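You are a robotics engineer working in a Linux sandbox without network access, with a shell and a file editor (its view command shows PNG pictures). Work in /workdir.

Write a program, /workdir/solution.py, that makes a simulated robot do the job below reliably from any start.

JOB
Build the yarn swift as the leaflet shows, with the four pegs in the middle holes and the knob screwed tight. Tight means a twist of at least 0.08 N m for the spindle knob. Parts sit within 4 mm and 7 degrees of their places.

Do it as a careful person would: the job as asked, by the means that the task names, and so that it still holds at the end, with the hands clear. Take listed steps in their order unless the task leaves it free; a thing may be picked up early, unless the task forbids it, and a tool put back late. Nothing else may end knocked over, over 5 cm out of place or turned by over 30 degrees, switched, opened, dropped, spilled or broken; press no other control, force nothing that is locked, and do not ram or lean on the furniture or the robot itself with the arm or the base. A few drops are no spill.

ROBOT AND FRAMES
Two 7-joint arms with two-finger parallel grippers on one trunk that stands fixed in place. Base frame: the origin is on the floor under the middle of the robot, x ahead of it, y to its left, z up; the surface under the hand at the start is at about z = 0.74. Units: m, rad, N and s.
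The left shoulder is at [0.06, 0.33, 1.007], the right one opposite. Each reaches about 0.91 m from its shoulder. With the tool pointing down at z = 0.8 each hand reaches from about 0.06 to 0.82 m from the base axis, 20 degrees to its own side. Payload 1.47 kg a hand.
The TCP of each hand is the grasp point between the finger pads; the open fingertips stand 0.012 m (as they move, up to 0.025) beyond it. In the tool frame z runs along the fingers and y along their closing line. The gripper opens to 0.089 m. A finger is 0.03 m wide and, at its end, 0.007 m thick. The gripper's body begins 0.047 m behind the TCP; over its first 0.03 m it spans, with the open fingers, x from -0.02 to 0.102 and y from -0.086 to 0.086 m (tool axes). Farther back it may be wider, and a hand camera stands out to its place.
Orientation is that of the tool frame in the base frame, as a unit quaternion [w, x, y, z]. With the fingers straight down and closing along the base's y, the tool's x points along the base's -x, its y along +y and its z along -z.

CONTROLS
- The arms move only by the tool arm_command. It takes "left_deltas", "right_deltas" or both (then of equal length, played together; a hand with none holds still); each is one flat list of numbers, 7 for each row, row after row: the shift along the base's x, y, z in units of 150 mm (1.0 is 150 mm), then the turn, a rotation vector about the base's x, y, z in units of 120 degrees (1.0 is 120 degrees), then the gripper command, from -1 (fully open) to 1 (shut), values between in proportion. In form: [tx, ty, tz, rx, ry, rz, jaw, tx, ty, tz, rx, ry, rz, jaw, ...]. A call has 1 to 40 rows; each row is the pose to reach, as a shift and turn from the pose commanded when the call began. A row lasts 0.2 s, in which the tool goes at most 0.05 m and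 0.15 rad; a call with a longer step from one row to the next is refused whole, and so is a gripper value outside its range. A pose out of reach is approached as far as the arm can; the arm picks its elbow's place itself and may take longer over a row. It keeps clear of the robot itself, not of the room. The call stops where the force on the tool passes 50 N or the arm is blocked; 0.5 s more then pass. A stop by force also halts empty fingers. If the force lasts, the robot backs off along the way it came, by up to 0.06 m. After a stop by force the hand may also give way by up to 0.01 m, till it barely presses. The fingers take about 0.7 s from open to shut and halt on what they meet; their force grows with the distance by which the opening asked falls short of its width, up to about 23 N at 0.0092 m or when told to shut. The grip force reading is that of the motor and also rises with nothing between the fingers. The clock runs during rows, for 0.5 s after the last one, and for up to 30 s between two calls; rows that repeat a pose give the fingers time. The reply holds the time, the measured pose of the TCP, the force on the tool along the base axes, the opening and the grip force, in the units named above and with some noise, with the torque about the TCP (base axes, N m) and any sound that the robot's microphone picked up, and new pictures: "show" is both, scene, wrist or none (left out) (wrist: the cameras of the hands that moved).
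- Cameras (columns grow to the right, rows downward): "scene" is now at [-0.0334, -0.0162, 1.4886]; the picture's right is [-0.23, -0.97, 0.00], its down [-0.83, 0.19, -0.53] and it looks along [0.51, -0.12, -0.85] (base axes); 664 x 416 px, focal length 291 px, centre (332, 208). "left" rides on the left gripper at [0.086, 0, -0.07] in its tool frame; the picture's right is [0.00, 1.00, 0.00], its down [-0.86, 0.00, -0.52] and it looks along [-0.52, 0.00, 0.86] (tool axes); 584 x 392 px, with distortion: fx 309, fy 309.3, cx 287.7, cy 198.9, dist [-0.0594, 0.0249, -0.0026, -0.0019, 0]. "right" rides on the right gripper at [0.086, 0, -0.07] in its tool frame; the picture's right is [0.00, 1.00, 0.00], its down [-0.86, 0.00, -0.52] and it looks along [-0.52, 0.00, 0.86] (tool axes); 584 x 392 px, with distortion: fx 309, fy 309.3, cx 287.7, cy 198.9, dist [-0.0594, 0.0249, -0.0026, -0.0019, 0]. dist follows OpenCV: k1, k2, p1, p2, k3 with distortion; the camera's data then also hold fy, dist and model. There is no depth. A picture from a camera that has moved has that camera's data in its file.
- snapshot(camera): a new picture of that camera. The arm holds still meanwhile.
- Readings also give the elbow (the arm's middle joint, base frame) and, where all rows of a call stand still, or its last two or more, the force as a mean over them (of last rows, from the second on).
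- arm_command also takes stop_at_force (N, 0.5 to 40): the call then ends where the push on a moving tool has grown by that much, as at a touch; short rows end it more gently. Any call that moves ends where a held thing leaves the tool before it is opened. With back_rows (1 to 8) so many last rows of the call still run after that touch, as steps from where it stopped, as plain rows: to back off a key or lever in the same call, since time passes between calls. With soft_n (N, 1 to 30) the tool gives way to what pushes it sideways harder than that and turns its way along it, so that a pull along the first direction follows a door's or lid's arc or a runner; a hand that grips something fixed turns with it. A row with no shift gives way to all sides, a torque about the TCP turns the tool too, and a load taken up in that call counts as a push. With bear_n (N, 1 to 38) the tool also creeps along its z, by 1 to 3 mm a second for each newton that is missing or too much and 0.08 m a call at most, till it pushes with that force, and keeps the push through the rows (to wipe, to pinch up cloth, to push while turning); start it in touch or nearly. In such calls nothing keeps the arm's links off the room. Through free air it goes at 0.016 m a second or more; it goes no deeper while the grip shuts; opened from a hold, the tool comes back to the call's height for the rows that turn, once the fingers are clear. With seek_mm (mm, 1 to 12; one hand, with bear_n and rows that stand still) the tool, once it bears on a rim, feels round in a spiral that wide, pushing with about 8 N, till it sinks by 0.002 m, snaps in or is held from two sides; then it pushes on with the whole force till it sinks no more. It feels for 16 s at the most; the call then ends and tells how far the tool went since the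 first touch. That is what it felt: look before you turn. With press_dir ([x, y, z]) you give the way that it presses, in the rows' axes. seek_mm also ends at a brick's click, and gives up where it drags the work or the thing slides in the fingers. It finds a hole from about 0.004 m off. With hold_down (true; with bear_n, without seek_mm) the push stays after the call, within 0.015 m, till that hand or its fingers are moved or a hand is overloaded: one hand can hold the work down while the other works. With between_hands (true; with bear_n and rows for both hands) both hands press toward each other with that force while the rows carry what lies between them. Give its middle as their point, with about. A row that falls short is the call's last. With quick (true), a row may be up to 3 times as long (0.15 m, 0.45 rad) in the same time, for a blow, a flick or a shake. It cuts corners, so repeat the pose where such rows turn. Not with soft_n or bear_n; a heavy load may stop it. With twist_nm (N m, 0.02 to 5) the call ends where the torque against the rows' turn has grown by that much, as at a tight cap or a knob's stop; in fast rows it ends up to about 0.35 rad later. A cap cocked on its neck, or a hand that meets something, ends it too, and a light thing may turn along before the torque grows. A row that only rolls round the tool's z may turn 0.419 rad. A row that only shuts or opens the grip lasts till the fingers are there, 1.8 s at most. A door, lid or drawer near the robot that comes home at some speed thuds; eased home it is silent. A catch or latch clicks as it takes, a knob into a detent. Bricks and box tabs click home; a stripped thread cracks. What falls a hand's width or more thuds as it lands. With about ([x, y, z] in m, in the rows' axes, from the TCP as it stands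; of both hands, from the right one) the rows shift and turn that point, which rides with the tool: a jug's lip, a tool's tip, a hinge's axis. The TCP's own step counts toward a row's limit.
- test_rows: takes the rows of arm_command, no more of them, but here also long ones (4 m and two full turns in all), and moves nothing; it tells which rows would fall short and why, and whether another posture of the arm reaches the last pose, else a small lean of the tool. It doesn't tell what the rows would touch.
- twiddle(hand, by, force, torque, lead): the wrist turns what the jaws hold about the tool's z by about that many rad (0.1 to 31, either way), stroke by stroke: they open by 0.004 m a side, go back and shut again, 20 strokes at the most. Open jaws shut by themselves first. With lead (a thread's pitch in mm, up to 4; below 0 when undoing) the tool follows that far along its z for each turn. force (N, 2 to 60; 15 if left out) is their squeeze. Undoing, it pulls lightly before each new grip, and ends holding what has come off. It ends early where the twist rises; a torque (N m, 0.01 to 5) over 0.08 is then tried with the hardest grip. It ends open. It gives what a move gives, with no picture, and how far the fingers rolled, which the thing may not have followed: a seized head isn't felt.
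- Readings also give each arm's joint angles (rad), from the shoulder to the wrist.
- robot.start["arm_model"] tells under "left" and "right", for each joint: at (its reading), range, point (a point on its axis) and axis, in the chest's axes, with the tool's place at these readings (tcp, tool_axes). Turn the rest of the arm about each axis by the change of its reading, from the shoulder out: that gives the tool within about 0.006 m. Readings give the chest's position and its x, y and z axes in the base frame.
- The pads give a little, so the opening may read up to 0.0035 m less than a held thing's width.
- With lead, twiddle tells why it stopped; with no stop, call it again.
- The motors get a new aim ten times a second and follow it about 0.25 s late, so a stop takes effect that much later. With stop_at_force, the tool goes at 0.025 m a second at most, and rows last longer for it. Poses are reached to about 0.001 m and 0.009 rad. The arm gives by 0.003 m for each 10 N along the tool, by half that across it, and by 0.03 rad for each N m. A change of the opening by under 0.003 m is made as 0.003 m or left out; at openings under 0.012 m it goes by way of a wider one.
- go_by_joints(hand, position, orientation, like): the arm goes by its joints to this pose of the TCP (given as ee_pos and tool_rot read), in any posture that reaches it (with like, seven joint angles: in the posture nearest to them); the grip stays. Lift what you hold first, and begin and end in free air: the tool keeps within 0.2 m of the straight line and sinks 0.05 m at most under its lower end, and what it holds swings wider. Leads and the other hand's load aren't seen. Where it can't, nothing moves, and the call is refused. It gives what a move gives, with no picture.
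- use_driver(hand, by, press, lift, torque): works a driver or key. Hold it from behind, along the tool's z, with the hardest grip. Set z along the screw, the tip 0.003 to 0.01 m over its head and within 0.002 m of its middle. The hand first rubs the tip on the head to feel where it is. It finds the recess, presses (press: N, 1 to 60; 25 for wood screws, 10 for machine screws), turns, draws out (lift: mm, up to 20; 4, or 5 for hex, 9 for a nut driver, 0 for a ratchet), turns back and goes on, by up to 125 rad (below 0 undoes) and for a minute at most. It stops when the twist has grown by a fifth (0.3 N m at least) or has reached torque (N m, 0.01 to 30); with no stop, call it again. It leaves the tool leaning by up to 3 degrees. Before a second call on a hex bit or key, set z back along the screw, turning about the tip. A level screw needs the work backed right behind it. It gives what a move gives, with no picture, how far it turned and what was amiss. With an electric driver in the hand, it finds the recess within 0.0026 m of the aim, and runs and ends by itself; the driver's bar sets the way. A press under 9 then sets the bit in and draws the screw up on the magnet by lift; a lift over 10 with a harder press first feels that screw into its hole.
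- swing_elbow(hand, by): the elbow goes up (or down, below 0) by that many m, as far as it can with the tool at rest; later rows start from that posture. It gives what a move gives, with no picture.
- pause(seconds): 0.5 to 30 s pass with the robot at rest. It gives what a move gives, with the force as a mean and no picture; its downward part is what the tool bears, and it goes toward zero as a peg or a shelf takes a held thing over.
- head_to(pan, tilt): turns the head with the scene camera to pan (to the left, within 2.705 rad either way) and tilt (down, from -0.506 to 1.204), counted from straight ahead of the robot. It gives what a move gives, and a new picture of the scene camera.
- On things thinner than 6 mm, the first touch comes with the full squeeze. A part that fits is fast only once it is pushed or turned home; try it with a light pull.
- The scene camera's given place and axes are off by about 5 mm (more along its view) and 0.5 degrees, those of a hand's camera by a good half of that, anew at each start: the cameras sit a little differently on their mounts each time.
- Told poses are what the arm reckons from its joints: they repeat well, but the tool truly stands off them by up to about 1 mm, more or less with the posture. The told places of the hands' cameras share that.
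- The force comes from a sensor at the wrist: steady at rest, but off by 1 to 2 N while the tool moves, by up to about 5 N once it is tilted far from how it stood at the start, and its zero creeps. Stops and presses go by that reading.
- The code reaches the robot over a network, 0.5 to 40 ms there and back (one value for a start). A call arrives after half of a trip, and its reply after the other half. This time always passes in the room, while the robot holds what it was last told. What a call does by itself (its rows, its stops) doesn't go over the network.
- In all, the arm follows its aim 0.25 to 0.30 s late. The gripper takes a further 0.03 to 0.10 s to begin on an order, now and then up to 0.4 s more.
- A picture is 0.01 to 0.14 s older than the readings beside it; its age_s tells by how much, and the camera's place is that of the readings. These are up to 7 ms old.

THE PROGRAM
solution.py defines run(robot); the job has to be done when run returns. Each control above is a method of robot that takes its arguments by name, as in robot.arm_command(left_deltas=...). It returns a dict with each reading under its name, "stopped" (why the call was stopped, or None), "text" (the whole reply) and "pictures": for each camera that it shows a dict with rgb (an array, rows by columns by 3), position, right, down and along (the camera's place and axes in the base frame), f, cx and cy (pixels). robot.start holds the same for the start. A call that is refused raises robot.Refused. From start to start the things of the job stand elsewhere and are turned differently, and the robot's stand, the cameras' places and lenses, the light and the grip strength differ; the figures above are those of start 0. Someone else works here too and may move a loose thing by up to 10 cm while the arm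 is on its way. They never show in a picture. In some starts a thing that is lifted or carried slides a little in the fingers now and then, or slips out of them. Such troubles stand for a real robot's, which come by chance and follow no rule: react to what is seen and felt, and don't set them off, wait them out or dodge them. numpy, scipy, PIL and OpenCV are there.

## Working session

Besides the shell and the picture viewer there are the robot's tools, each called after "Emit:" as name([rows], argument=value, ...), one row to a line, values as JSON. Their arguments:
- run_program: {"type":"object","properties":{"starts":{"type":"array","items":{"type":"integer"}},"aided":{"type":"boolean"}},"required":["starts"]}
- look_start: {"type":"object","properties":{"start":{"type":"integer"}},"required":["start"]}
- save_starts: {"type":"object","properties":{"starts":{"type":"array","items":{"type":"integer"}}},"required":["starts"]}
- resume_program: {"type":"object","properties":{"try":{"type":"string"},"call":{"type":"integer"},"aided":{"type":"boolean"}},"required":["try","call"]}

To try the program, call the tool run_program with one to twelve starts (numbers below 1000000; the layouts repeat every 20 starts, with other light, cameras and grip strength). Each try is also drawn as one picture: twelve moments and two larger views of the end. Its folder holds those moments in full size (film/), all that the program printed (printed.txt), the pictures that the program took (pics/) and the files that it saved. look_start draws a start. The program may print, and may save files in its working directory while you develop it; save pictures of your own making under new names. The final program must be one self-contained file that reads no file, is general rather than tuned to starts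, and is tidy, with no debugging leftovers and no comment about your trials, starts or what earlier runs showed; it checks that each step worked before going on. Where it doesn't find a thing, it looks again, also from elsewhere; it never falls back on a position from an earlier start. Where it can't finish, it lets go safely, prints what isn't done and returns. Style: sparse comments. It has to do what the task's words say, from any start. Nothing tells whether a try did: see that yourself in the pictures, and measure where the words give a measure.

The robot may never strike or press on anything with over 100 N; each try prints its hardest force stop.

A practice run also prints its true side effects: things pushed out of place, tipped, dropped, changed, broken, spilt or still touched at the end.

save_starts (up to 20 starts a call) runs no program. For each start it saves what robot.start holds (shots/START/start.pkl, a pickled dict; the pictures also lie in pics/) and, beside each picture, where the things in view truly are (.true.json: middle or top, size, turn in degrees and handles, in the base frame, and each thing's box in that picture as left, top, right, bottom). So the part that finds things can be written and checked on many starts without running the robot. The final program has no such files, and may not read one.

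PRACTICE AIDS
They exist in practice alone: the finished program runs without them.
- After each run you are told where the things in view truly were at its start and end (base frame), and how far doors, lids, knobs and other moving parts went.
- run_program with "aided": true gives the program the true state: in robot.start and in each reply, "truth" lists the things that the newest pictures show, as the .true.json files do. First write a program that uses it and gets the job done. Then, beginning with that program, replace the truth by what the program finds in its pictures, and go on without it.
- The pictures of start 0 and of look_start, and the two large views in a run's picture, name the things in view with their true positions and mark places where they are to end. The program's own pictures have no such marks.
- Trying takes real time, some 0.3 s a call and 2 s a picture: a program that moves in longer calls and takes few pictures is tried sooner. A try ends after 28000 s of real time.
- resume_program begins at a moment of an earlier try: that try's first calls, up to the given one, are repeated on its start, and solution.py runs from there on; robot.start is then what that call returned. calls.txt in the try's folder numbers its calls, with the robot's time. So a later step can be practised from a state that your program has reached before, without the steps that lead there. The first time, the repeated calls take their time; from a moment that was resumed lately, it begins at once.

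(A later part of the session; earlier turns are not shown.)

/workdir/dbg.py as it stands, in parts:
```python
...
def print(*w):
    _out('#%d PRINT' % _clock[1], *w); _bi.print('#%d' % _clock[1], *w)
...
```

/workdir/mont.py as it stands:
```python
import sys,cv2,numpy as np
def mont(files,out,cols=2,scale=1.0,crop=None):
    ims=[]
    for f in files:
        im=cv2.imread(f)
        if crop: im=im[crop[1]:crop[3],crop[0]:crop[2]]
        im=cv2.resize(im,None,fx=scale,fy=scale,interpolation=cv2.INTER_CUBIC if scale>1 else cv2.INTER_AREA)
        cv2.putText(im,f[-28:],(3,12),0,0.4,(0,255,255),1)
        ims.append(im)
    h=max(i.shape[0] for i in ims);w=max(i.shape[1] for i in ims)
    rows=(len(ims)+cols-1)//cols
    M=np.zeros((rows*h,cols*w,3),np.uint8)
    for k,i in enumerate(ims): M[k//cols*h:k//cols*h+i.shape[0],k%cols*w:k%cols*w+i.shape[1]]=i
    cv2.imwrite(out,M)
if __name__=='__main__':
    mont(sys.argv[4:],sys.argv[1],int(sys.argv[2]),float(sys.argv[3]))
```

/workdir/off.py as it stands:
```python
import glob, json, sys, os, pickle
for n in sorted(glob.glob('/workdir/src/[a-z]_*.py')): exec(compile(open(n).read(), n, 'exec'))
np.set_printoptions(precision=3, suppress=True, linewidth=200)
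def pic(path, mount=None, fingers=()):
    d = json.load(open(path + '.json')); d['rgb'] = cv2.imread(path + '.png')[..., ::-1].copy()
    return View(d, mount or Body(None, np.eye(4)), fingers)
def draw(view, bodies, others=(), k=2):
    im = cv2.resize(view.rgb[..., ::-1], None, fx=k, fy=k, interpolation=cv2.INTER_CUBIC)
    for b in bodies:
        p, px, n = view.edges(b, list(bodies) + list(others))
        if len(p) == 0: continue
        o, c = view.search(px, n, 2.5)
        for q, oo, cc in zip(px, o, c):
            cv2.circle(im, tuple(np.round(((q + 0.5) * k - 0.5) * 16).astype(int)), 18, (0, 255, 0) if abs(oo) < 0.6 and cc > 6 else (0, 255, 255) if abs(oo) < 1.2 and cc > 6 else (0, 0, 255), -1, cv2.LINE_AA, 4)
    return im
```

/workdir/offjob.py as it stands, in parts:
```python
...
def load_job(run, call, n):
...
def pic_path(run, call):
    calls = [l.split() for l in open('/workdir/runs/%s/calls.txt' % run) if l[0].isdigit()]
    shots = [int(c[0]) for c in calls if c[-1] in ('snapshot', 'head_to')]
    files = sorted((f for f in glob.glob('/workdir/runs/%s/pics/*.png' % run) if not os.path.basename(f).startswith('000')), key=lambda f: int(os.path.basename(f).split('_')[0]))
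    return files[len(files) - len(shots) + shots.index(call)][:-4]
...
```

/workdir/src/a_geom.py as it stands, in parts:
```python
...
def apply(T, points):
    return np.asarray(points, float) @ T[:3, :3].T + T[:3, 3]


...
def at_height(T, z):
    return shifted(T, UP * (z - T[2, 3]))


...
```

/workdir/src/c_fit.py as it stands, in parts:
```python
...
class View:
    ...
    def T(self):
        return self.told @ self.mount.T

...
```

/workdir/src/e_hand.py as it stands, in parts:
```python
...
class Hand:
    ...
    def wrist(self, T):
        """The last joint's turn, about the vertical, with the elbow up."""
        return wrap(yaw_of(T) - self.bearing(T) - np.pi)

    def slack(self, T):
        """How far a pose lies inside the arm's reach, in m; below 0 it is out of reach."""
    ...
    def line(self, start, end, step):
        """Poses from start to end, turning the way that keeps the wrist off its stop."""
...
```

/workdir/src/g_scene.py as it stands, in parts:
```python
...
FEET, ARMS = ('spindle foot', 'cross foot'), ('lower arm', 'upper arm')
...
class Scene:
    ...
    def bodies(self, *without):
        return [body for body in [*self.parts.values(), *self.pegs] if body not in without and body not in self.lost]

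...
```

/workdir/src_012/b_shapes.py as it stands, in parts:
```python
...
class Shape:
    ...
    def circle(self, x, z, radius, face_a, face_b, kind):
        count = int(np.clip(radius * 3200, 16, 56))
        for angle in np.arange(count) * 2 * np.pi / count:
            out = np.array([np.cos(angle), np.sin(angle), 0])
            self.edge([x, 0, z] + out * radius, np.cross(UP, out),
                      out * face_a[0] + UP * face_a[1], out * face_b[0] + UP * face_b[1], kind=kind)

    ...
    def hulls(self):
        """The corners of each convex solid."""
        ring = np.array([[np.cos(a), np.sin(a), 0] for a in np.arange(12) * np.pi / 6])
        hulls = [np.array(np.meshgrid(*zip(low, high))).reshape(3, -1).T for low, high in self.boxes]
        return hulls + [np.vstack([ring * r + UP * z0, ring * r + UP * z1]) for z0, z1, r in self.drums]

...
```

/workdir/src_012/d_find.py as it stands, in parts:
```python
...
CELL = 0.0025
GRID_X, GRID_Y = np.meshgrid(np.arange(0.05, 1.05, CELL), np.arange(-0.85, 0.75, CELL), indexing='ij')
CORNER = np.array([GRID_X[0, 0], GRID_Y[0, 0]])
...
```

Emit:
run_program(starts=[4,6,7,8,10,11,13,15,17,19])

```text
start 4: the program ran to its end; ended at 744 s after 431 calls; force stops 0; side effects: none; picture: runs/013_start4/film.png
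truly, at the start (base frame, m): 
truly, at the end (base frame, m): spindle foot middle [0.391, 0.061, 0.772], turned -153.0 degrees; cross foot middle [0.39, 0.061, 0.749], turned -62.0 degrees; spacer ring middle [0.39, 0.061, 0.768], turned 4.0 degrees; swift arm middle [0.391, 0.061, 0.786], turned 27.0 degrees; swift arm middle [0.391, 0.061, 0.786], turned -62.0 degrees; yarn peg middle [0.293, 0.01, 0.824], turned -33.0 degrees; yarn peg middle [0.339, 0.158, 0.824], turned -2.0 degrees; yarn peg middle [0.443, -0.036, 0.824], turned -46.0 degrees; yarn peg middle [0.489, 0.111, 0.824], turned -20.0 degrees; spindle knob middle [0.391, 0.061, 0.806], turned -45.0 degrees; pen blank middle [0.423, -0.477, 0.762], turned -90.0 degrees; pen blank middle [0.423, -0.533, 0.762], turned -90.0 degrees; pen rest middle [0.454, -0.505, 0.75], turned -90.0 degrees; end knob middle [0.354, -0.645, 0.747], turned -90.0 degrees; peg holder middle [0.483, -0.359, 0.751], turned -69.0 degrees; end knob middle [0.354, -0.705, 0.747], turned -90.0 degrees
#431 The yarn swift is built.

start 6: the program ran to its end; ended at 650 s after 367 calls; force stops 0; side effects: none; picture: runs/013_start6/film.png
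truly, at the start (base frame, m): spindle foot middle [0.495, -0.059, 0.772], turned -179.0 degrees; cross foot middle [0.593, -0.264, 0.749], turned 11.0 degrees; spacer ring middle [0.414, -0.137, 0.75], turned 85.0 degrees; swift arm middle [0.554, 0.063, 0.748], turned -2.0 degrees; swift arm middle [0.545, 0.15, 0.748], turned -9.0 degrees; yarn peg middle [0.616, -0.35, 0.792], turned -91.0 degrees; yarn peg middle [0.615, -0.406, 0.792], turned -91.0 degrees; yarn peg middle [0.672, -0.35, 0.792], turned -91.0 degrees; yarn peg middle [0.671, -0.406, 0.792], turned -91.0 degrees; spindle knob middle [0.425, -0.294, 0.751], turned -60.0 degrees; pen blank middle [0.523, -0.527, 0.762], turned -90.0 degrees
truly, at the end (base frame, m): spindle foot middle [0.554, -0.084, 0.772], turned 139.0 degrees; cross foot middle [0.554, -0.084, 0.749], turned 51.0 degrees; spacer ring middle [0.554, -0.084, 0.768], turned 102.0 degrees; swift arm middle [0.554, -0.084, 0.786], turned -39.0 degrees; swift arm middle [0.554, -0.084, 0.786], turned -129.0 degrees; yarn peg middle [0.468, -0.016, 0.824], turned -53.0 degrees; yarn peg middle [0.484, -0.169, 0.824], turned -69.0 degrees; yarn peg middle [0.623, 0.001, 0.824], turned -53.0 degrees; yarn peg middle [0.64, -0.153, 0.824], turned -68.0 degrees; spindle knob middle [0.554, -0.084, 0.806], turned -64.0 degrees; pen blank middle [0.523, -0.527, 0.762], turned -90.0 degrees; pen blank middle [0.523, -0.583, 0.762], turned -90.0 degrees; end knob middle [0.454, -0.695, 0.747], turned -90.0 degrees; pen rest middle [0.554, -0.555, 0.75], turned -90.0 degrees; end knob middle [0.454, -0.755, 0.747], turned -90.0 degrees
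#367 The yarn swift is built.

start 7: the program ran to its end; ended at 743 s after 411 calls; force stops 0; side effects: none; picture: runs/013_start7/film.png
truly, at the start (base frame, m): 
truly, at the end (base frame, m): spindle foot middle [0.422, 0.045, 0.772], turned 39.0 degrees; cross foot middle [0.422, 0.045, 0.749], turned -50.0 degrees; spacer ring middle [0.423, 0.045, 0.768], turned 65.0 degrees; swift arm middle [0.422, 0.045, 0.786], turned 42.0 degrees; swift arm middle [0.422, 0.045, 0.786], turned -50.0 degrees; yarn peg middle [0.505, 0.118, 0.824], turned -63.0 degrees; yarn peg middle [0.352, 0.129, 0.824], turned -34.0 degrees; yarn peg middle [0.493, -0.039, 0.824], turned -65.0 degrees; yarn peg middle [0.34, -0.028, 0.824], turned -48.0 degrees; spindle knob middle [0.422, 0.045, 0.806], turned -124.0 degrees; end knob middle [0.354, -0.545, 0.747], turned -90.0 degrees; pen blank middle [0.423, -0.433, 0.762], turned -90.0 degrees; end knob middle [0.354, -0.605, 0.747], turned -90.0 degrees; pen blank middle [0.423, -0.377, 0.762], turned -90.0 degrees; pen rest middle [0.454, -0.405, 0.75], turned -90.0 degrees; pen block middle [0.484, -0.575, 0.759], turned -90.0 degrees
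#411 The yarn swift is built.

start 8: the program ran to its end; ended at 976 s after 533 calls; force stops 0; side effects: none; picture: runs/013_start8/film.png
truly, at the start (base frame, m): spindle foot middle [0.658, -0.136, 0.772], turned 130.0 degrees; cross foot middle [0.542, -0.291, 0.749], turned 2.0 degrees; spacer ring middle [0.459, -0.389, 0.75], turned -4.0 degrees; swift arm middle [0.609, 0.042, 0.748], turned -174.0 degrees; swift arm middle [0.58, 0.148, 0.748], turned 3.0 degrees; yarn peg middle [0.588, -0.409, 0.792], turned -61.0 degrees; yarn peg middle [0.615, -0.458, 0.792], turned -61.0 degrees; yarn peg middle [0.637, -0.382, 0.792], turned -61.0 degrees; yarn peg middle [0.664, -0.431, 0.792], turned -61.0 degrees; spindle knob middle [0.521, -0.441, 0.751], turned -139.0 degrees; pen blank middle [0.573, -0.527, 0.762], turned -90.0 degrees; pen blank middle [0.573, -0.583, 0.762], turned -90.0 degrees; pen rest middle [0.604, -0.555, 0.75], turned -90.0 degrees; peg holder middle [0.626, -0.42, 0.751], turned -61.0 degrees; end knob middle [0.504, -0.695, 0.747], turned -90.0 degrees; end knob middle [0.504, -0.755, 0.747], turned -90.0 degrees
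truly, at the end (base frame, m): spindle foot middle [0.567, -0.105, 0.772], turned -146.0 degrees; cross foot middle [0.567, -0.105, 0.749], turned -55.0 degrees; spacer ring middle [0.568, -0.105, 0.768], turned -20.0 degrees; swift arm middle [0.567, -0.105, 0.786], turned -146.0 degrees; swift arm middle [0.567, -0.105, 0.786], turned -58.0 degrees; yarn peg middle [0.509, -0.012, 0.824], turned -12.0 degrees; yarn peg middle [0.482, -0.299, 0.785], turned -45.0 degrees; yarn peg middle [0.637, -0.382, 0.792], turned -61.0 degrees; yarn peg middle [0.664, -0.431, 0.792], turned -61.0 degrees; spindle knob middle [0.567, -0.105, 0.806], turned 17.0 degrees; pen blank middle [0.573, -0.527, 0.762], turned -90.0 degrees; pen blank middle [0.573, -0.583, 0.762], turned -90.0 degrees; pen rest middle [0.604, -0.555, 0.75], turned -90.0 degrees; peg holder middle [0.626, -0.42, 0.751], turned -61.0 degrees
#16 check the right camera: the cross foot is not where it was
#338 set a peg: the peg doesn't go home
#375 set a peg: the peg doesn't go home
#412 set a peg: the peg doesn't go home
#449 set a peg: the peg doesn't go home
#486 set a peg: the peg doesn't go home
#525 set a peg: the peg doesn't go home
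#533 Not done: set a peg; check the swift

start 10: the program ran to its end; ended at 678 s after 386 calls; force stops 0; side effects: none; picture: runs/013_start10/film.png
truly, at the start (base frame, m): 
truly, at the end (base frame, m): spindle foot middle [0.477, 0.008, 0.772], turned 5.0 degrees; cross foot middle [0.477, 0.008, 0.749], turned -85.0 degrees; spacer ring middle [0.477, 0.008, 0.768], turned -78.0 degrees; swift arm middle [0.477, 0.008, 0.786], turned -175.0 degrees; swift arm middle [0.477, 0.008, 0.786], turned -85.0 degrees; yarn peg middle [0.587, 0.017, 0.824], turned -51.0 degrees; yarn peg middle [0.468, 0.118, 0.824], turned -34.0 degrees; yarn peg middle [0.368, -0.001, 0.824], turned -41.0 degrees; yarn peg middle [0.486, -0.102, 0.824], turned -40.0 degrees; spindle knob middle [0.477, 0.008, 0.806], turned -135.0 degrees; end knob middle [0.404, -0.545, 0.747], turned -90.0 degrees; end knob middle [0.404, -0.605, 0.747], turned -90.0 degrees; pen blank middle [0.473, -0.433, 0.762], turned -90.0 degrees; pen blank middle [0.473, -0.377, 0.762], turned -90.0 degrees; pen rest middle [0.504, -0.405, 0.75], turned -90.0 degrees; pen block middle [0.534, -0.575, 0.759], turned -90.0 degrees
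#60 put the cross foot on: the cross foot can't be made out between the fingers
#386 The yarn swift is built.

start 11: the program ran to its end; ended at 152 s after 81 calls; force stops 0; side effects: none; picture: runs/013_start11/film.png
truly, at the start (base frame, m): 
truly, at the end (base frame, m): spindle foot middle [0.469, 0.058, 0.772], turned 50.0 degrees; cross foot middle [0.47, 0.059, 0.749], turned -40.0 degrees; spacer ring middle [0.482, -0.017, 0.75], turned 4.0 degrees; swift arm middle [0.478, 0.185, 0.748], turned 3.0 degrees; swift arm middle [0.498, 0.271, 0.748], turned 1.0 degrees; yarn peg middle [0.582, -0.216, 0.792], turned -110.0 degrees; yarn peg middle [0.562, -0.269, 0.792], turned -110.0 degrees; yarn peg middle [0.634, -0.236, 0.792], turned -110.0 degrees; yarn peg middle [0.615, -0.288, 0.792], turned -110.0 degrees; spindle knob middle [0.462, -0.228, 0.751], turned 147.0 degrees; end knob middle [0.404, -0.545, 0.747], turned -90.0 degrees; end knob middle [0.404, -0.605, 0.747], turned -90.0 degrees; pen blank middle [0.473, -0.433, 0.762], turned -90.0 degrees; pen blank middle [0.473, -0.377, 0.762], turned -90.0 degrees; pen rest middle [0.504, -0.405, 0.75], turned -90.0 degrees; pen block middle [0.534, -0.575, 0.759], turned -90.0 degrees
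#80 put the ring on: no way to take the ring
#80 put the ring on: no way to take the ring
#80 put the ring on: no way to take the ring
#80 put the ring on: no way to take the ring
#80 put the ring on: no way to take the ring
#80 put the ring on: no way to take the ring
#81 Not done: put the ring on; put the lower arm on; put the upper arm on; put the knob on; screw the knob tight; set a peg; check the swift

start 13: the program ran to its end; ended at 719 s after 427 calls; force stops 0; side effects: none; picture: runs/013_start13/film.png
truly, at the start (base frame, m): 
truly, at the end (base frame, m): spindle foot middle [0.397, 0.054, 0.772], turned -63.0 degrees; cross foot middle [0.397, 0.054, 0.749], turned 28.0 degrees; spacer ring middle [0.397, 0.054, 0.768], turned 156.0 degrees; swift arm middle [0.396, 0.054, 0.786], turned -62.0 degrees; swift arm middle [0.396, 0.054, 0.786], turned -152.0 degrees; yarn peg middle [0.345, 0.152, 0.824], turned -78.0 degrees; yarn peg middle [0.493, 0.106, 0.824], turned -61.0 degrees; yarn peg middle [0.299, 0.002, 0.824], turned -32.0 degrees; yarn peg middle [0.448, -0.043, 0.824], turned -62.0 degrees; spindle knob middle [0.397, 0.054, 0.806], turned -168.0 degrees; end knob middle [0.304, -0.495, 0.747], turned -90.0 degrees; end knob middle [0.304, -0.555, 0.747], turned -90.0 degrees; pen blank middle [0.373, -0.383, 0.762], turned -90.0 degrees; pen block middle [0.434, -0.525, 0.759], turned -90.0 degrees; pen blank middle [0.373, -0.327, 0.762], turned -90.0 degrees; pen rest middle [0.404, -0.355, 0.75], turned -90.0 degrees
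#96 put the lower arm on: the lower arm slipped out of the fingers
#134 put the upper arm on: the upper arm slipped out of the fingers
#427 The yarn swift is built.

start 15: the program ran to its end; ended at 706 s after 395 calls; force stops 0; side effects: none; picture: runs/013_start15/film.png
truly, at the start (base frame, m): 
truly, at the end (base frame, m): spindle foot middle [0.519, -0.034, 0.772], turned -15.0 degrees; cross foot middle [0.519, -0.034, 0.749], turned 76.0 degrees; spacer ring middle [0.519, -0.034, 0.768], turned 163.0 degrees; swift arm middle [0.52, -0.034, 0.786], turned -15.0 degrees; swift arm middle [0.52, -0.034, 0.786], turned -106.0 degrees; yarn peg middle [0.414, -0.006, 0.824], turned -45.0 degrees; yarn peg middle [0.626, -0.061, 0.824], turned -60.0 degrees; yarn peg middle [0.549, 0.072, 0.824], turned -64.0 degrees; yarn peg middle [0.491, -0.14, 0.824], turned -60.0 degrees; spindle knob middle [0.519, -0.034, 0.806], turned -174.0 degrees; pen blank middle [0.523, -0.433, 0.762], turned -90.0 degrees; pen blank middle [0.523, -0.377, 0.762], turned -90.0 degrees; pen rest middle [0.554, -0.405, 0.75], turned -90.0 degrees; pen block middle [0.584, -0.575, 0.759], turned -90.0 degrees
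#395 The yarn swift is built.

start 17: the program ran to its end; ended at 59 s after 24 calls; force stops 0; side effects: none; picture: runs/013_start17/film.png
truly, at the start (base frame, m): 
truly, at the end (base frame, m): 
#14 check the right camera: the cross foot is not where it was
#18 check the right camera: the lower arm is not where it was
#23 check the right camera: the upper arm is not where it was
#24 check the right camera: no free way for the right arm
#24 check the right camera: no free way for the right arm
#24 check the right camera: no free way for the right arm
#24 take the right hand away: no free way for the right arm
#24 Not done: check the right camera; find the cross foot; find the lower arm; find the upper arm; lay the spindle foot; put the cross foot on; put the ring on; put the lower arm on; put the upper arm on; put the knob on; screw the knob tight; set a peg; check the swift

start 19: the program ran to its end; ended at 206 s after 114 calls; force stops 0; side effects: none; picture: runs/013_start19/film.png
truly, at the start (base frame, m): 
truly, at the end (base frame, m): spindle foot middle [0.538, -0.063, 0.772], turned 68.0 degrees; cross foot middle [0.537, -0.063, 0.749], turned -22.0 degrees; spacer ring middle [0.538, -0.062, 0.768], turned 58.0 degrees; swift arm middle [0.538, -0.063, 0.786], turned 68.0 degrees; swift arm middle [0.593, 0.199, 0.748], turned -9.0 degrees; yarn peg middle [0.686, -0.277, 0.792], turned -90.0 degrees; yarn peg middle [0.686, -0.333, 0.792], turned -90.0 degrees; yarn peg middle [0.742, -0.277, 0.792], turned -90.0 degrees; yarn peg middle [0.742, -0.333, 0.792], turned -90.0 degrees; spindle knob middle [0.67, -0.396, 0.751], turned 89.0 degrees; pen blank middle [0.573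, -0.477, 0.762], turned -90.0 degrees; pen blank middle [0.573, -0.533, 0.762], turned -90.0 degrees; pen rest middle [0.604, -0.505, 0.75], turned -90.0 degrees
#108 put the upper arm on: the upper arm slipped out of the fingers
#114 put the upper arm on: no way to take the upper arm
#114 put the upper arm on: no way to take the upper arm
#114 put the upper arm on: no way to take the upper arm
#114 put the upper arm on: no way to take the upper arm
#114 put the upper arm on: no way to take the upper arm
#114 Not done: put the upper arm on; put the knob on; screw the knob tight; set a peg; check the swift
```

```bash
cd /workdir; tail -qn1 runs/013_*/log.txt; for s in 17 11 19; do echo == $s; grep -v "track.* 0\.[789]\|track.* 1.00" runs/013_start$s/log.txt | cut -c1-150 | tail -45; done
```

```text
wall 1201 s, cpu 27 s
wall 200 s, cpu 14 s
wall 1335 s, cpu 27 s
wall 1234 s, cpu 30 s
wall 74 s, cpu 9 s
wall 272 s, cpu 14 s
wall 1352 s, cpu 38 s
wall 1182 s, cpu 29 s
wall 1353 s, cpu 35 s
wall 1722 s, cpu 44 s
== 17
#0 0s step look over the table
#5 15s step check the left camera
#11 32s cal [-0.29 -0.18 -1.94] [-0.28 -0.15 -0.09] [0.98 0.97 0.98]
#11 32s step check the right camera
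   [8] track cross foot 0.39 [ 616.7 -236.8  739.5] 156.0
   [9] track cross foot 0.35 [ 613.4 -235.3  739.3] 156.0
#14 PRINT check the right camera: the cross foot is not where it was
#14 41s step let go
#14 41s step check the right camera
   [11] track lower arm 0.25 [597.2  97.8 739.4] 0.6
   [12] track lower arm 0.31 [457.7 146.6 740.3] 7.2
#18 PRINT check the right camera: the lower arm is not where it was
#18 49s step let go
#19 51s step check the right camera
   [13] track upper arm 0.63 [599.3 165.1 738.9] 2.5
   [14] track upper arm 0.69 [599.4 165.2 738.9] 2.5
   [15] track upper arm 0.41 [602.3 164.1 739.6] 2.5
   [16] track upper arm 0.46 [596.5  97.2 737. ] 0.6
#23 PRINT check the right camera: the upper arm is not where it was
#23 57s step let go
#24 59s step check the right camera
#24 PRINT check the right camera: no free way for the right arm
#24 59s step let go
#24 59s step check the right camera
#24 PRINT check the right camera: no free way for the right arm
#24 59s step let go
#24 59s step check the right camera
#24 PRINT check the right camera: no free way for the right arm
#24 59s step let go
#24 59s step take the left hand away
#24 59s step take the right hand away
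#24 PRINT take the right hand away: no free way for the right arm
#24 PRINT Not done: check the right camera; find the cross foot; find the lower arm; find the upper arm; lay the spindle foot; put the cross foot on; 
wall 74 s, cpu 9 s
== 11
   [29] track spindle foot 0.56 [571.1  17.7 739.4] 92.1
#24 63s plan spindle foot 0.084 left [0.57 0.06 0.77] 1.608 0.001
   [34] track spindle foot 0.58 [571.   17.8 739.4] 92.1
   [35] track spindle foot 0.58 [571.   17.8 739.4] 92.1
#29 70s plan spindle foot 0.084 left [0.57 0.06 0.77] 1.608 0.002
   [40] track spindle foot 0.61 [570.8  17.9 739.6] 92.1
   [41] track spindle foot 0.64 [570.8  17.9 739.6] 92.1
#34 76s plan spindle foot 0.084 left [0.57 0.06 0.77] 1.608 0.002
   [46] track spindle foot 0.61 [571.   17.9 739.6] 92.2
   [47] track spindle foot 0.64 [570.9  17.9 739.6] 92.1
#39 83s plan spindle foot 0.084 left [0.57 0.06 0.77] 1.607 0.003
#50 96s hold spindle foot 0.816 [37.87  0.3  27.44] [-0.07  0.    0.09]
   [55] track spindle foot 0.61 [469.9  60.2 770.5] 49.9
#52 99s hold spindle foot 0.735 [38.07 -0.07 27.57] [-0.01  0.33 -0.01]
#58 112s step put the cross foot on
#58 112s plan cross foot 0.45 left [ 0.43 -0.15  0.77] 3.123 0.001
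#69 125s hold cross foot 0.842 [38.46  0.3  27.2 ] [0.01 0.15 0.04]
#71 129s hold cross foot 0.842 [38.62  0.41 27.17] [0.03 0.03 0.01]
#71 129s miss [-0.22  0.27 24.16] [0.06 0.06 0.27]
#73 131s hold cross foot 0.842 [38.61  0.46 27.21] [-0.   -0.1  -0.02]
#73 131s miss [-0.31 -0.34 -0.53] [ 0.05  0.13 -0.29]
#76 142s lowered 0.458 [-0.5  0.5  0.5] True
#80 147s seated cross foot [0.32 0.41 0.72] 0.41 0.032
#80 147s step put the ring on
#80 PRINT put the ring on: no way to take the ring
#80 147s step let go
#80 147s step put the ring on
#80 PRINT put the ring on: no way to take the ring
#80 147s step let go
#80 147s step put the ring on
#80 PRINT put the ring on: no way to take the ring
#80 147s step let go
#80 147s step put the ring on
#80 PRINT put the ring on: no way to take the ring
#80 147s step let go
#80 147s step put the ring on
#80 PRINT put the ring on: no way to take the ring
#80 147s step let go
#80 147s step put the ring on
#80 PRINT put the ring on: no way to take the ring
#80 147s step let go
#80 147s step take the left hand away
#81 152s step take the right hand away
#81 PRINT Not done: put the ring on; put the lower arm on; put the upper arm on; put the knob on; screw the knob tight; set a peg; check the swift
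wall 200 s, cpu 14 s
== 19
#62 122s miss [ 0.07 -0.09 -0.42] [ 0.   -0.01  0.21]
#64 126s lowered 44.483 [-0.2 -0.3  0.4] True
#66 127s hold ring 0.918 [-0.2   0.72 26.28] [-0.02 -0.1   0.  ]
#66 127s miss [ 0.03 -0.23  0.35] [-0.02 -0.15  0.11]
#68 136s lowered -0.167 [ 0.1 -0.4  0.4] True
#72 141s seated ring [ 0.17  0.24 -0.1 ] 0.259 0.104
#72 141s step put the lower arm on
#72 141s plan lower arm 0.332 right [0.56 0.1  0.77] 3.13 0.002
#83 154s hold lower arm 0.883 [38.94  0.4  27.64] [0.13 0.01 0.01]
#85 158s hold lower arm 0.832 [38.9  -0.52 27.59] [ 0.03 -0.03 -0.05]
#85 158s miss [-0.84 -0.43 24.09] [ 0.2   0.25 -0.16]
#87 160s hold lower arm 0.805 [39.03 -0.12 27.76] [-0.04  0.05  0.01]
#87 160s miss [0.37 0.13 0.66] [-0.16 -0.01  0.  ]
#89 164s lowered 18.263 [-0.1 -0.4 -0.6] True
#91 165s hold lower arm 0.835 [39.96 -0.36 28.73] [ 0.15  0.55 -0.27]
#91 165s miss [-0.24  1.08 -1.31] [-0.67  0.24 -0.23]
#93 171s lowered 1.954 [-0.2 -0.7  0.4] True
#97 176s seated lower arm [-0.63  0.06  0.11] 0.189 -0.044
   [66] track knob 0.00 [ 652.5 -402.5  740. ] -0.0
   [67] track knob 0.00 [ 652.5 -402.5  740. ] -0.0
#97 176s step put the upper arm on
#97 176s plan upper arm 0.344 left [0.55 0.2  0.77] 2.984 0.001
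   !! 108 arm_command ['stopped in row 6 (left hand): the held thing left the tool; the commanded pose is now the measured one']
#108 PRINT put the upper arm on: the upper arm slipped out of the fingers
#108 195s step let go
#110 198s step find the upper arm
#114 206s step put the upper arm on
#114 PRINT put the upper arm on: no way to take the upper arm
#114 206s step let go
#114 206s step put the upper arm on
#114 PRINT put the upper arm on: no way to take the upper arm
#114 206s step let go
#114 206s step put the upper arm on
#114 PRINT put the upper arm on: no way to take the upper arm
#114 206s step let go
#114 206s step put the upper arm on
#114 PRINT put the upper arm on: no way to take the upper arm
#114 206s step let go
#114 206s step put the upper arm on
#114 PRINT put the upper arm on: no way to take the upper arm
#114 206s step let go
#114 206s step take the left hand away
#114 206s step take the right hand away
#114 PRINT Not done: put the upper arm on; put the knob on; screw the knob tight; set a peg; check the swift
wall 272 s, cpu 14 s
```

```bash
cd /workdir; python3 mont.py v/a.png 2 0.62 runs/013_start17/t008.jpg runs/013_start17/t011.jpg runs/013_start17/t013.jpg runs/013_start17/t014.jpg; grep -h " cal " runs/01[23]*/log.txt
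```

```text
#11 35s cal [ 4.3  -2.11 -4.25] [ 0.13  0.17 -0.09] [0.97 0.98 0.87]
#18 55s cal [-0.18 -0.29 -2.32] [ 0.01 -0.02 -0.01] [0.95 0.93 0.95]
#11 30s cal [1.11 1.3  1.67] [-0.15 -0.09 -0.03] [0.98 0.95 0.98]
#18 48s cal [-0.62  1.64  1.74] [-0.16  0.21  0.14] [0.95 0.92 0.95]
#11 32s cal [-0.91 -0.46 -0.03] [-0.35  0.18  0.14] [0.98 0.89 0.97]
#18 52s cal [2.44 1.32 2.4 ] [-0.12  0.38  0.09] [0.97 0.98 0.96]
#11 31s cal [-1.32  2.91 -0.74] [-0.06 -0.16 -0.06] [0.98 0.97 0.98]
#18 49s cal [ 5.82 -2.86  2.3 ] [ 0.22  0.07 -0.09] [0.95 0.92 0.95]
#11 30s cal [-0.51 -1.16 -1.82] [ 0.   -0.05 -0.04] [0.96 0.93 0.98]
#18 46s cal [-1.08 -0.78 -2.3 ] [0.01 0.14 0.08] [0.95 0.92 0.95]
#11 29s cal [ 0.18 -1.19  0.78] [0.29 0.25 0.18] [0.98 0.97 0.97]
#18 47s cal [-0.05  0.95 -5.16] [0.09 0.18 0.12] [0.95 0.92 0.95]
#11 28s cal [1.93 0.11 0.47] [-0.09  0.23  0.1 ] [0.98 0.88 0.98]
#18 46s cal [-0.69 -1.68 -0.76] [-0.21  0.17  0.09] [0.95 0.94 0.95]
#11 30s cal [ 3.26  1.7  -2.54] [-0.06  0.08 -0.08] [0.98 0.98 0.97]
#18 47s cal [ 1.68  2.77 -3.33] [0.04 0.13 0.05] [0.95 0.92 0.95]
#11 32s cal [-0.29 -0.18 -1.94] [-0.28 -0.15 -0.09] [0.98 0.97 0.98]
#11 29s cal [ 0.09  4.59 -1.48] [ 0.07 -0.09 -0.21] [0.98 0.97 0.97]
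#18 48s cal [-0.67  0.96  0.61] [-0.15  0.29  0.17] [0.95 0.92 0.95]
#11 31s cal [-2.74  0.15  0.47] [-0.18 -0.02  0.09] [0.97 0.97 0.98]
#18 50s cal [-2.83  2.16 -6.14] [-0.04 -0.15 -0.03] [0.97 0.96 0.97]
#11 29s cal [ 0.65 -0.19 -3.3 ] [ 0.15 -0.01  0.04] [0.98 0.97 0.98]
#18 48s cal [-2.12  3.04 -0.58] [0.29 0.11 0.11] [0.98 0.98 0.94]
#11 29s cal [ 3.26 -0.38 -5.03] [ 0.    0.02 -0.12] [0.98 0.97 0.98]
#18 46s cal [1.03 2.17 0.35] [-0.07  0.09  0.04] [0.95 0.92 0.95]
#11 30s cal [-1.08  0.86  3.64] [-0.27  0.07  0.06] [0.97 0.97 0.97]
#23 57s cal [-1.45  0.59 -5.47] [0.08 0.02 0.03] [0.97 0.98 0.95]
```

View /workdir/v/a.png

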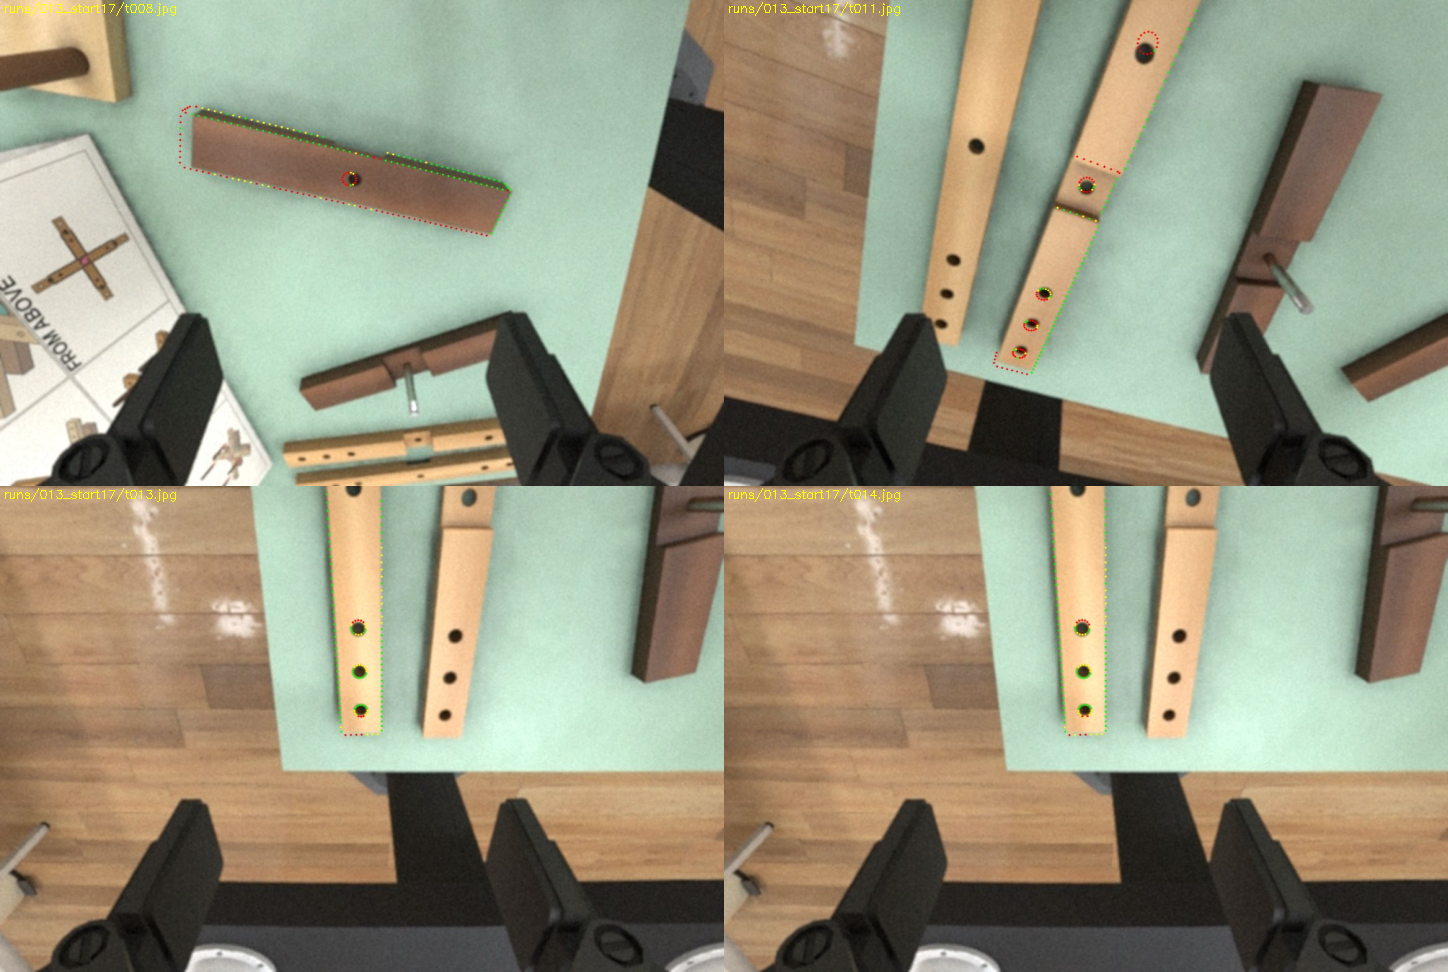

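```bash
cd /workdir; grep -v "track.* 0\.[789]\|track.* 1.00" runs/013_start8/log.txt | cut -c1-150 | awk '/step set a peg/{f=1} f' | head -60; echo; grep -v "track.* 0\.[789]\|track.* 1.00" runs/013_start10/log.txt | cut -c1-150 | awk '/step put the cross/{f=1} f' | head -30
```

```text
#287 531s step set a peg
#287 531s plan peg 0.005 right [ 0.59 -0.41  0.83] 2.866 0.002
#298 547s hold peg 0.801 [-0.4   0.29 83.12] [ 0.5  -0.45  0.  ]
#300 551s hold peg 0.857 [-1.6   0.82 83.06] [ 0.08  0.18 -0.  ]
#300 551s miss [-0.82 -0.28 25.24] [0.2  0.36 0.13]
#302 553s hold peg 0.857 [-1.83  0.96 83.08] [ 0.04 -0.   -0.  ]
#302 553s miss [ 0.07  0.07 -0.49] [ 0.15 -0.06  0.07]
#304 560s lowered -1.178 [-0.3  0.2  0.3] False
#308 564s seated peg [-0.68  0.39 -3.02] 0.5 0.072
#308 564s step set a peg
#308 564s plan peg 0.003 right [ 0.62 -0.46  0.83] 2.855 0.005
#319 580s hold peg 0.776 [-0.87  0.28 82.38] [ 0.46 -0.34  0.  ]
   [135] track peg 0.69 [ 476.3 -167.   835.3] 63.0
#321 584s hold peg 0.797 [-3.58  0.93 86.06] [1.73 1.79 0.03]
#321 584s miss [-2.77 -1.1  21.07] [-0.44  2.65 -0.21]
#323 587s hold peg 0.748 [-4.02  0.49 86.01] [ 0.14 -0.01  0.  ]
#323 587s miss [ 0.7  -0.17  1.08] [ 0.07 -0.36  0.08]
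#325 593s lowered 6.47 [-0.3 -0.1  2.4] True
#327 596s hold peg 0.774 [-4.08  0.98 85.98] [-0.07  0.08 -0.  ]
#327 596s miss [-0.17 -0.13  0.3 ] [ 0.13  0.19 -0.12]
#329 602s lowered 6.409 [-0.5  0.   1.4] True
#331 605s hold peg 0.809 [-4.21  0.63 85.94] [ 0.06 -0.03  0.  ]
#331 605s miss [-0.39  0.37  0.03] [ 0.11  0.07 -0.22]
#333 611s lowered 6.637 [-0.3  0.1  1.7] True
#335 613s hold peg 0.774 [-4.07  0.87 85.94] [-0.09  0.04 -0.  ]
#335 613s miss [ 1.3  -0.92 -0.55] [ 0.11 -0.47  0.56]
#337 619s lowered 6.845 [-0.3  0.1  1.1] True
#338 PRINT set a peg: the peg doesn't go home
#338 622s step let go
#340 626s hold peg 0.818 [-3.66  0.79 85.95] [-0.11 -0.08  0.  ]
#345 635s step set a peg
#345 635s plan peg 0.004 right [ 0.48 -0.3   0.82] -3.138 0.003
   [150] track peg 0.66 [ 480.8 -300.6  761.8] 45.2
#356 647s hold peg 0.867 [-0.26  0.47 83.73] [-1.62 -2.71 -0.01]
#358 652s hold peg 0.835 [-3.16  1.2  87.64] [ 2.98  3.16 -0.07]
#358 652s miss [-3.24 -0.72 20.83] [-1.32  4.15 -0.26]
#360 655s hold peg 0.802 [-3.18  0.95 87.59] [ 0.02 -0.06 -0.  ]
#360 655s miss [-0.17 -0.73  0.19] [-0.09 -0.07  0.05]
#362 662s lowered 2.183 [-0.1  0.2  1.3] True
#364 665s hold peg 0.756 [-3.55  0.81 87.54] [ 0.05  0.09 -0.  ]
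#364 665s miss [-1.15  0.26 -0.98] [ 0.37  0.43 -0.45]
#366 672s lowered 2.135 [-0.3  0.   1.4] True
#368 674s hold peg 0.792 [-3.91  0.71 87.48] [ 0.05  0.1  -0.  ]
#368 674s miss [ 0.21 -0.89  0.08] [-0.19 -0.03 -0.08]
#370 681s lowered 2.374 [ 0.  -0.1  1.7] True
#372 684s hold peg 0.743 [-3.8   1.34 87.45] [-0.2   0.15 -0.  ]
#372 684s miss [-0.32  0.06 -0.1 ] [ 0.19 -0.17  0.29]
#374 690s lowered 2.313 [-0.2  0.1  1.8] True
#375 PRINT set a peg: the peg doesn't go home
#375 693s step let go
#377 697s hold peg 0.808 [-3.66  0.69 87.41] [ 0.1  -0.17  0.  ]
#382 706s step set a peg
#382 706s plan peg 0.004 right [ 0.48 -0.3   0.82] 3.138 0.008
#393 718s hold peg 0.765 [-0.4   0.51 82.26] [ 0.29 -0.14  0.  ]
#395 721s hold peg 0.764 [-0.89  0.75 82.2 ] [ 0.27 -0.08 -0.  ]
#395 721s miss [-0.62  0.6  24.84] [ 0.51  0.32 -0.06]
#397 723s hold peg 0.764 [-1.03  0.65 82.15] [ 0.08  0.01 -0.  ]
#397 723s miss [ 0.35 -0.79 -0.02] [-0.1  -0.06  0.24]
#399 729s lowered 5.473 [0.1 0.4 1.7] True
#401 732s hold peg 0.739 [-1.18  0.96 82.09] [0.05 0.03 0.  ]

#39 89s step put the cross foot on
#39 89s plan cross foot 0.468 left [ 0.46 -0.13  0.77] 3.133 0.0
#50 102s hold cross foot 0.842 [38.36  0.3  26.76] [ 0.   -0.03 -0.04]
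#52 106s hold cross foot 0.842 [38.65  0.3  26.71] [-0.02 -0.01 -0.02]
#52 106s miss [-0.13 -0.71 24.26] [0.19 0.21 0.1 ]
#54 108s hold cross foot 0.842 [38.48  0.38 26.92] [-0.01  0.1  -0.03]
#54 108s miss [ 0.22  0.6  -0.2 ] [ 0.38 -0.24 -0.37]
#56 116s lowered 20.622 [ 0.1  0.1 -0.5] True
   [47] track cross foot 0.18 [459.8 -10.5 764.9] -80.8
#58 117s hold cross foot 0.731 [37.24  0.31 35.84] [-0.12  6.4   0.22]
#58 117s miss [-0.42  0.93 -8.33] [5.95 0.91 0.36]
   [50] track cross foot 0.09 [461.6  -9.4 764.1] -79.9
   [51] track cross foot 0.53 [461.7 -10.1 764.1] -79.9
#60 119s hold cross foot 0.0 [37.24  0.31 35.84] [ 0.  0. -0.]
#60 PRINT put the cross foot on: the cross foot can't be made out between the fingers
#60 119s step let go
#62 125s hold cross foot 0.841 [36.72 -0.16 37.43] [0.03 1.58 0.17]
#67 134s step put the cross foot on
#67 134s plan cross foot 0.476 left [0.64 0.04 0.77] 1.568 0.01
#78 146s hold cross foot 0.842 [38.29  0.41 27.37] [-0.    0.22  0.05]
#80 150s hold cross foot 0.842 [38.26  0.36 27.42] [-0.02  0.06  0.07]
#80 150s miss [-0.24 -1.29 25.13] [-0.04  0.01  0.07]
#82 152s hold cross foot 0.842 [38.36  0.02 27.48] [-0.02 -0.    0.02]
#82 152s miss [ 0.95  0.92 -0.03] [-0.    0.02  0.1 ]
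#85 163s lowered 0.268 [-0.2  0.   0.2] True
#89 168s seated cross foot [0.35 0.09 0.23] 0.337 -0.108
#89 168s step put the ring on
#89 168s plan ring 0.433 right [0.36 0.05 0.76] -2.094 0.001
   [69] track knob 0.00 [ 389.1 -219.1  740.1] -0.0
   [70] track knob 0.00 [ 389.1 -219.1  740.1] -0.0
```

```bash
cd /workdir; cat > plot.py <<'EOF'
from offjob import *
def top_map(job, extra=(), k=4):
    sc = job.scene; room = sc.room
    im = np.zeros(GRID_X.shape + (3,), np.uint8); im[room.to_edge > 0] = (170, 210, 170)
    im[room.to_clutter == 0] = (0, 0, 200); im[GRID_X > room.leaflet_front] = (230, 230, 230)
    im = cv2.resize(im, None, fx=k, fy=k, interpolation=cv2.INTER_NEAREST)
    def px(p): return np.int32((((np.asarray(p)[..., :2] - CORNER) / CELL + 0.5) * k)[..., ::-1])
    for b in sorted(sc.bodies(), key=lambda b: b.T[2, 3]):
        for h in b.shape.hulls():
            c = cv2.convexHull(px(apply(b.T, h)))
            cv2.fillConvexPoly(im, c, {'ring': (160, 160, 0), 'knob': (200, 100, 255), 'peg': (20, 40, 80)}.get(b.name, (60, 90, 140) if b.name in FEET else (120, 180, 230)))
            cv2.polylines(im, [c], True, (0, 0, 0), 1)
    for pts in extra:
        for p in px(pts): cv2.circle(im, tuple(int(v) for v in p), 1, (255, 0, 0), -1)
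    return im[::-1, ::-1][30 * k:-20 * k, 90 * k:-40 * k]
EOF
cat > /tmp/a.py <<'EOF'
import sys; sys.path.insert(0,'/workdir')
from plot import *
a = top_map(load_job('013_start11', 80, 11), k=2); b = top_map(load_job('013_start19', 114, 19), k=2)
s = cv2.imread(pic_path('013_start19', 114) + '.png')
cv2.imwrite('v/a.png', np.hstack([a, b]));  print(pic_path('013_start19', 114))
job = load_job('013_start17', 24, 17); h = job.hands[1]
print(h.T, h.slack(h.T), h.wrist(h.T), [round(h.slack(T), 3) for T in h.line(at_height(h.T, 1.03), h.rest, 0.03)])
EOF
python3 /tmp/a.py
```

```text
/workdir/runs/013_start19/pics/139_scene
[[ 0.901  0.433  0.     0.564]
 [ 0.433 -0.901  0.     0.148]
 [ 0.     0.    -1.     0.925]
 [ 0.     0.     0.     1.   ]] 0.008136511876600028 -0.3109689308555659 [np.float64(-0.002), np.float64(0.022), np.float64(0.046), np.float64(0.069), np.float64(0.092), np.float64(0.114), np.float64(0.136), np.float64(0.156), np.float64(0.176), np.float64(0.195), np.float64(0.213), np.float64(0.226), np.float64(0.205), np.float64(0.186), np.float64(0.169), np.float64(0.153), np.float64(0.139), np.float64(0.128), np.float64(0.119), np.float64(0.113), np.float64(0.11), np.float64(0.11), np.float64(0.113)]
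```

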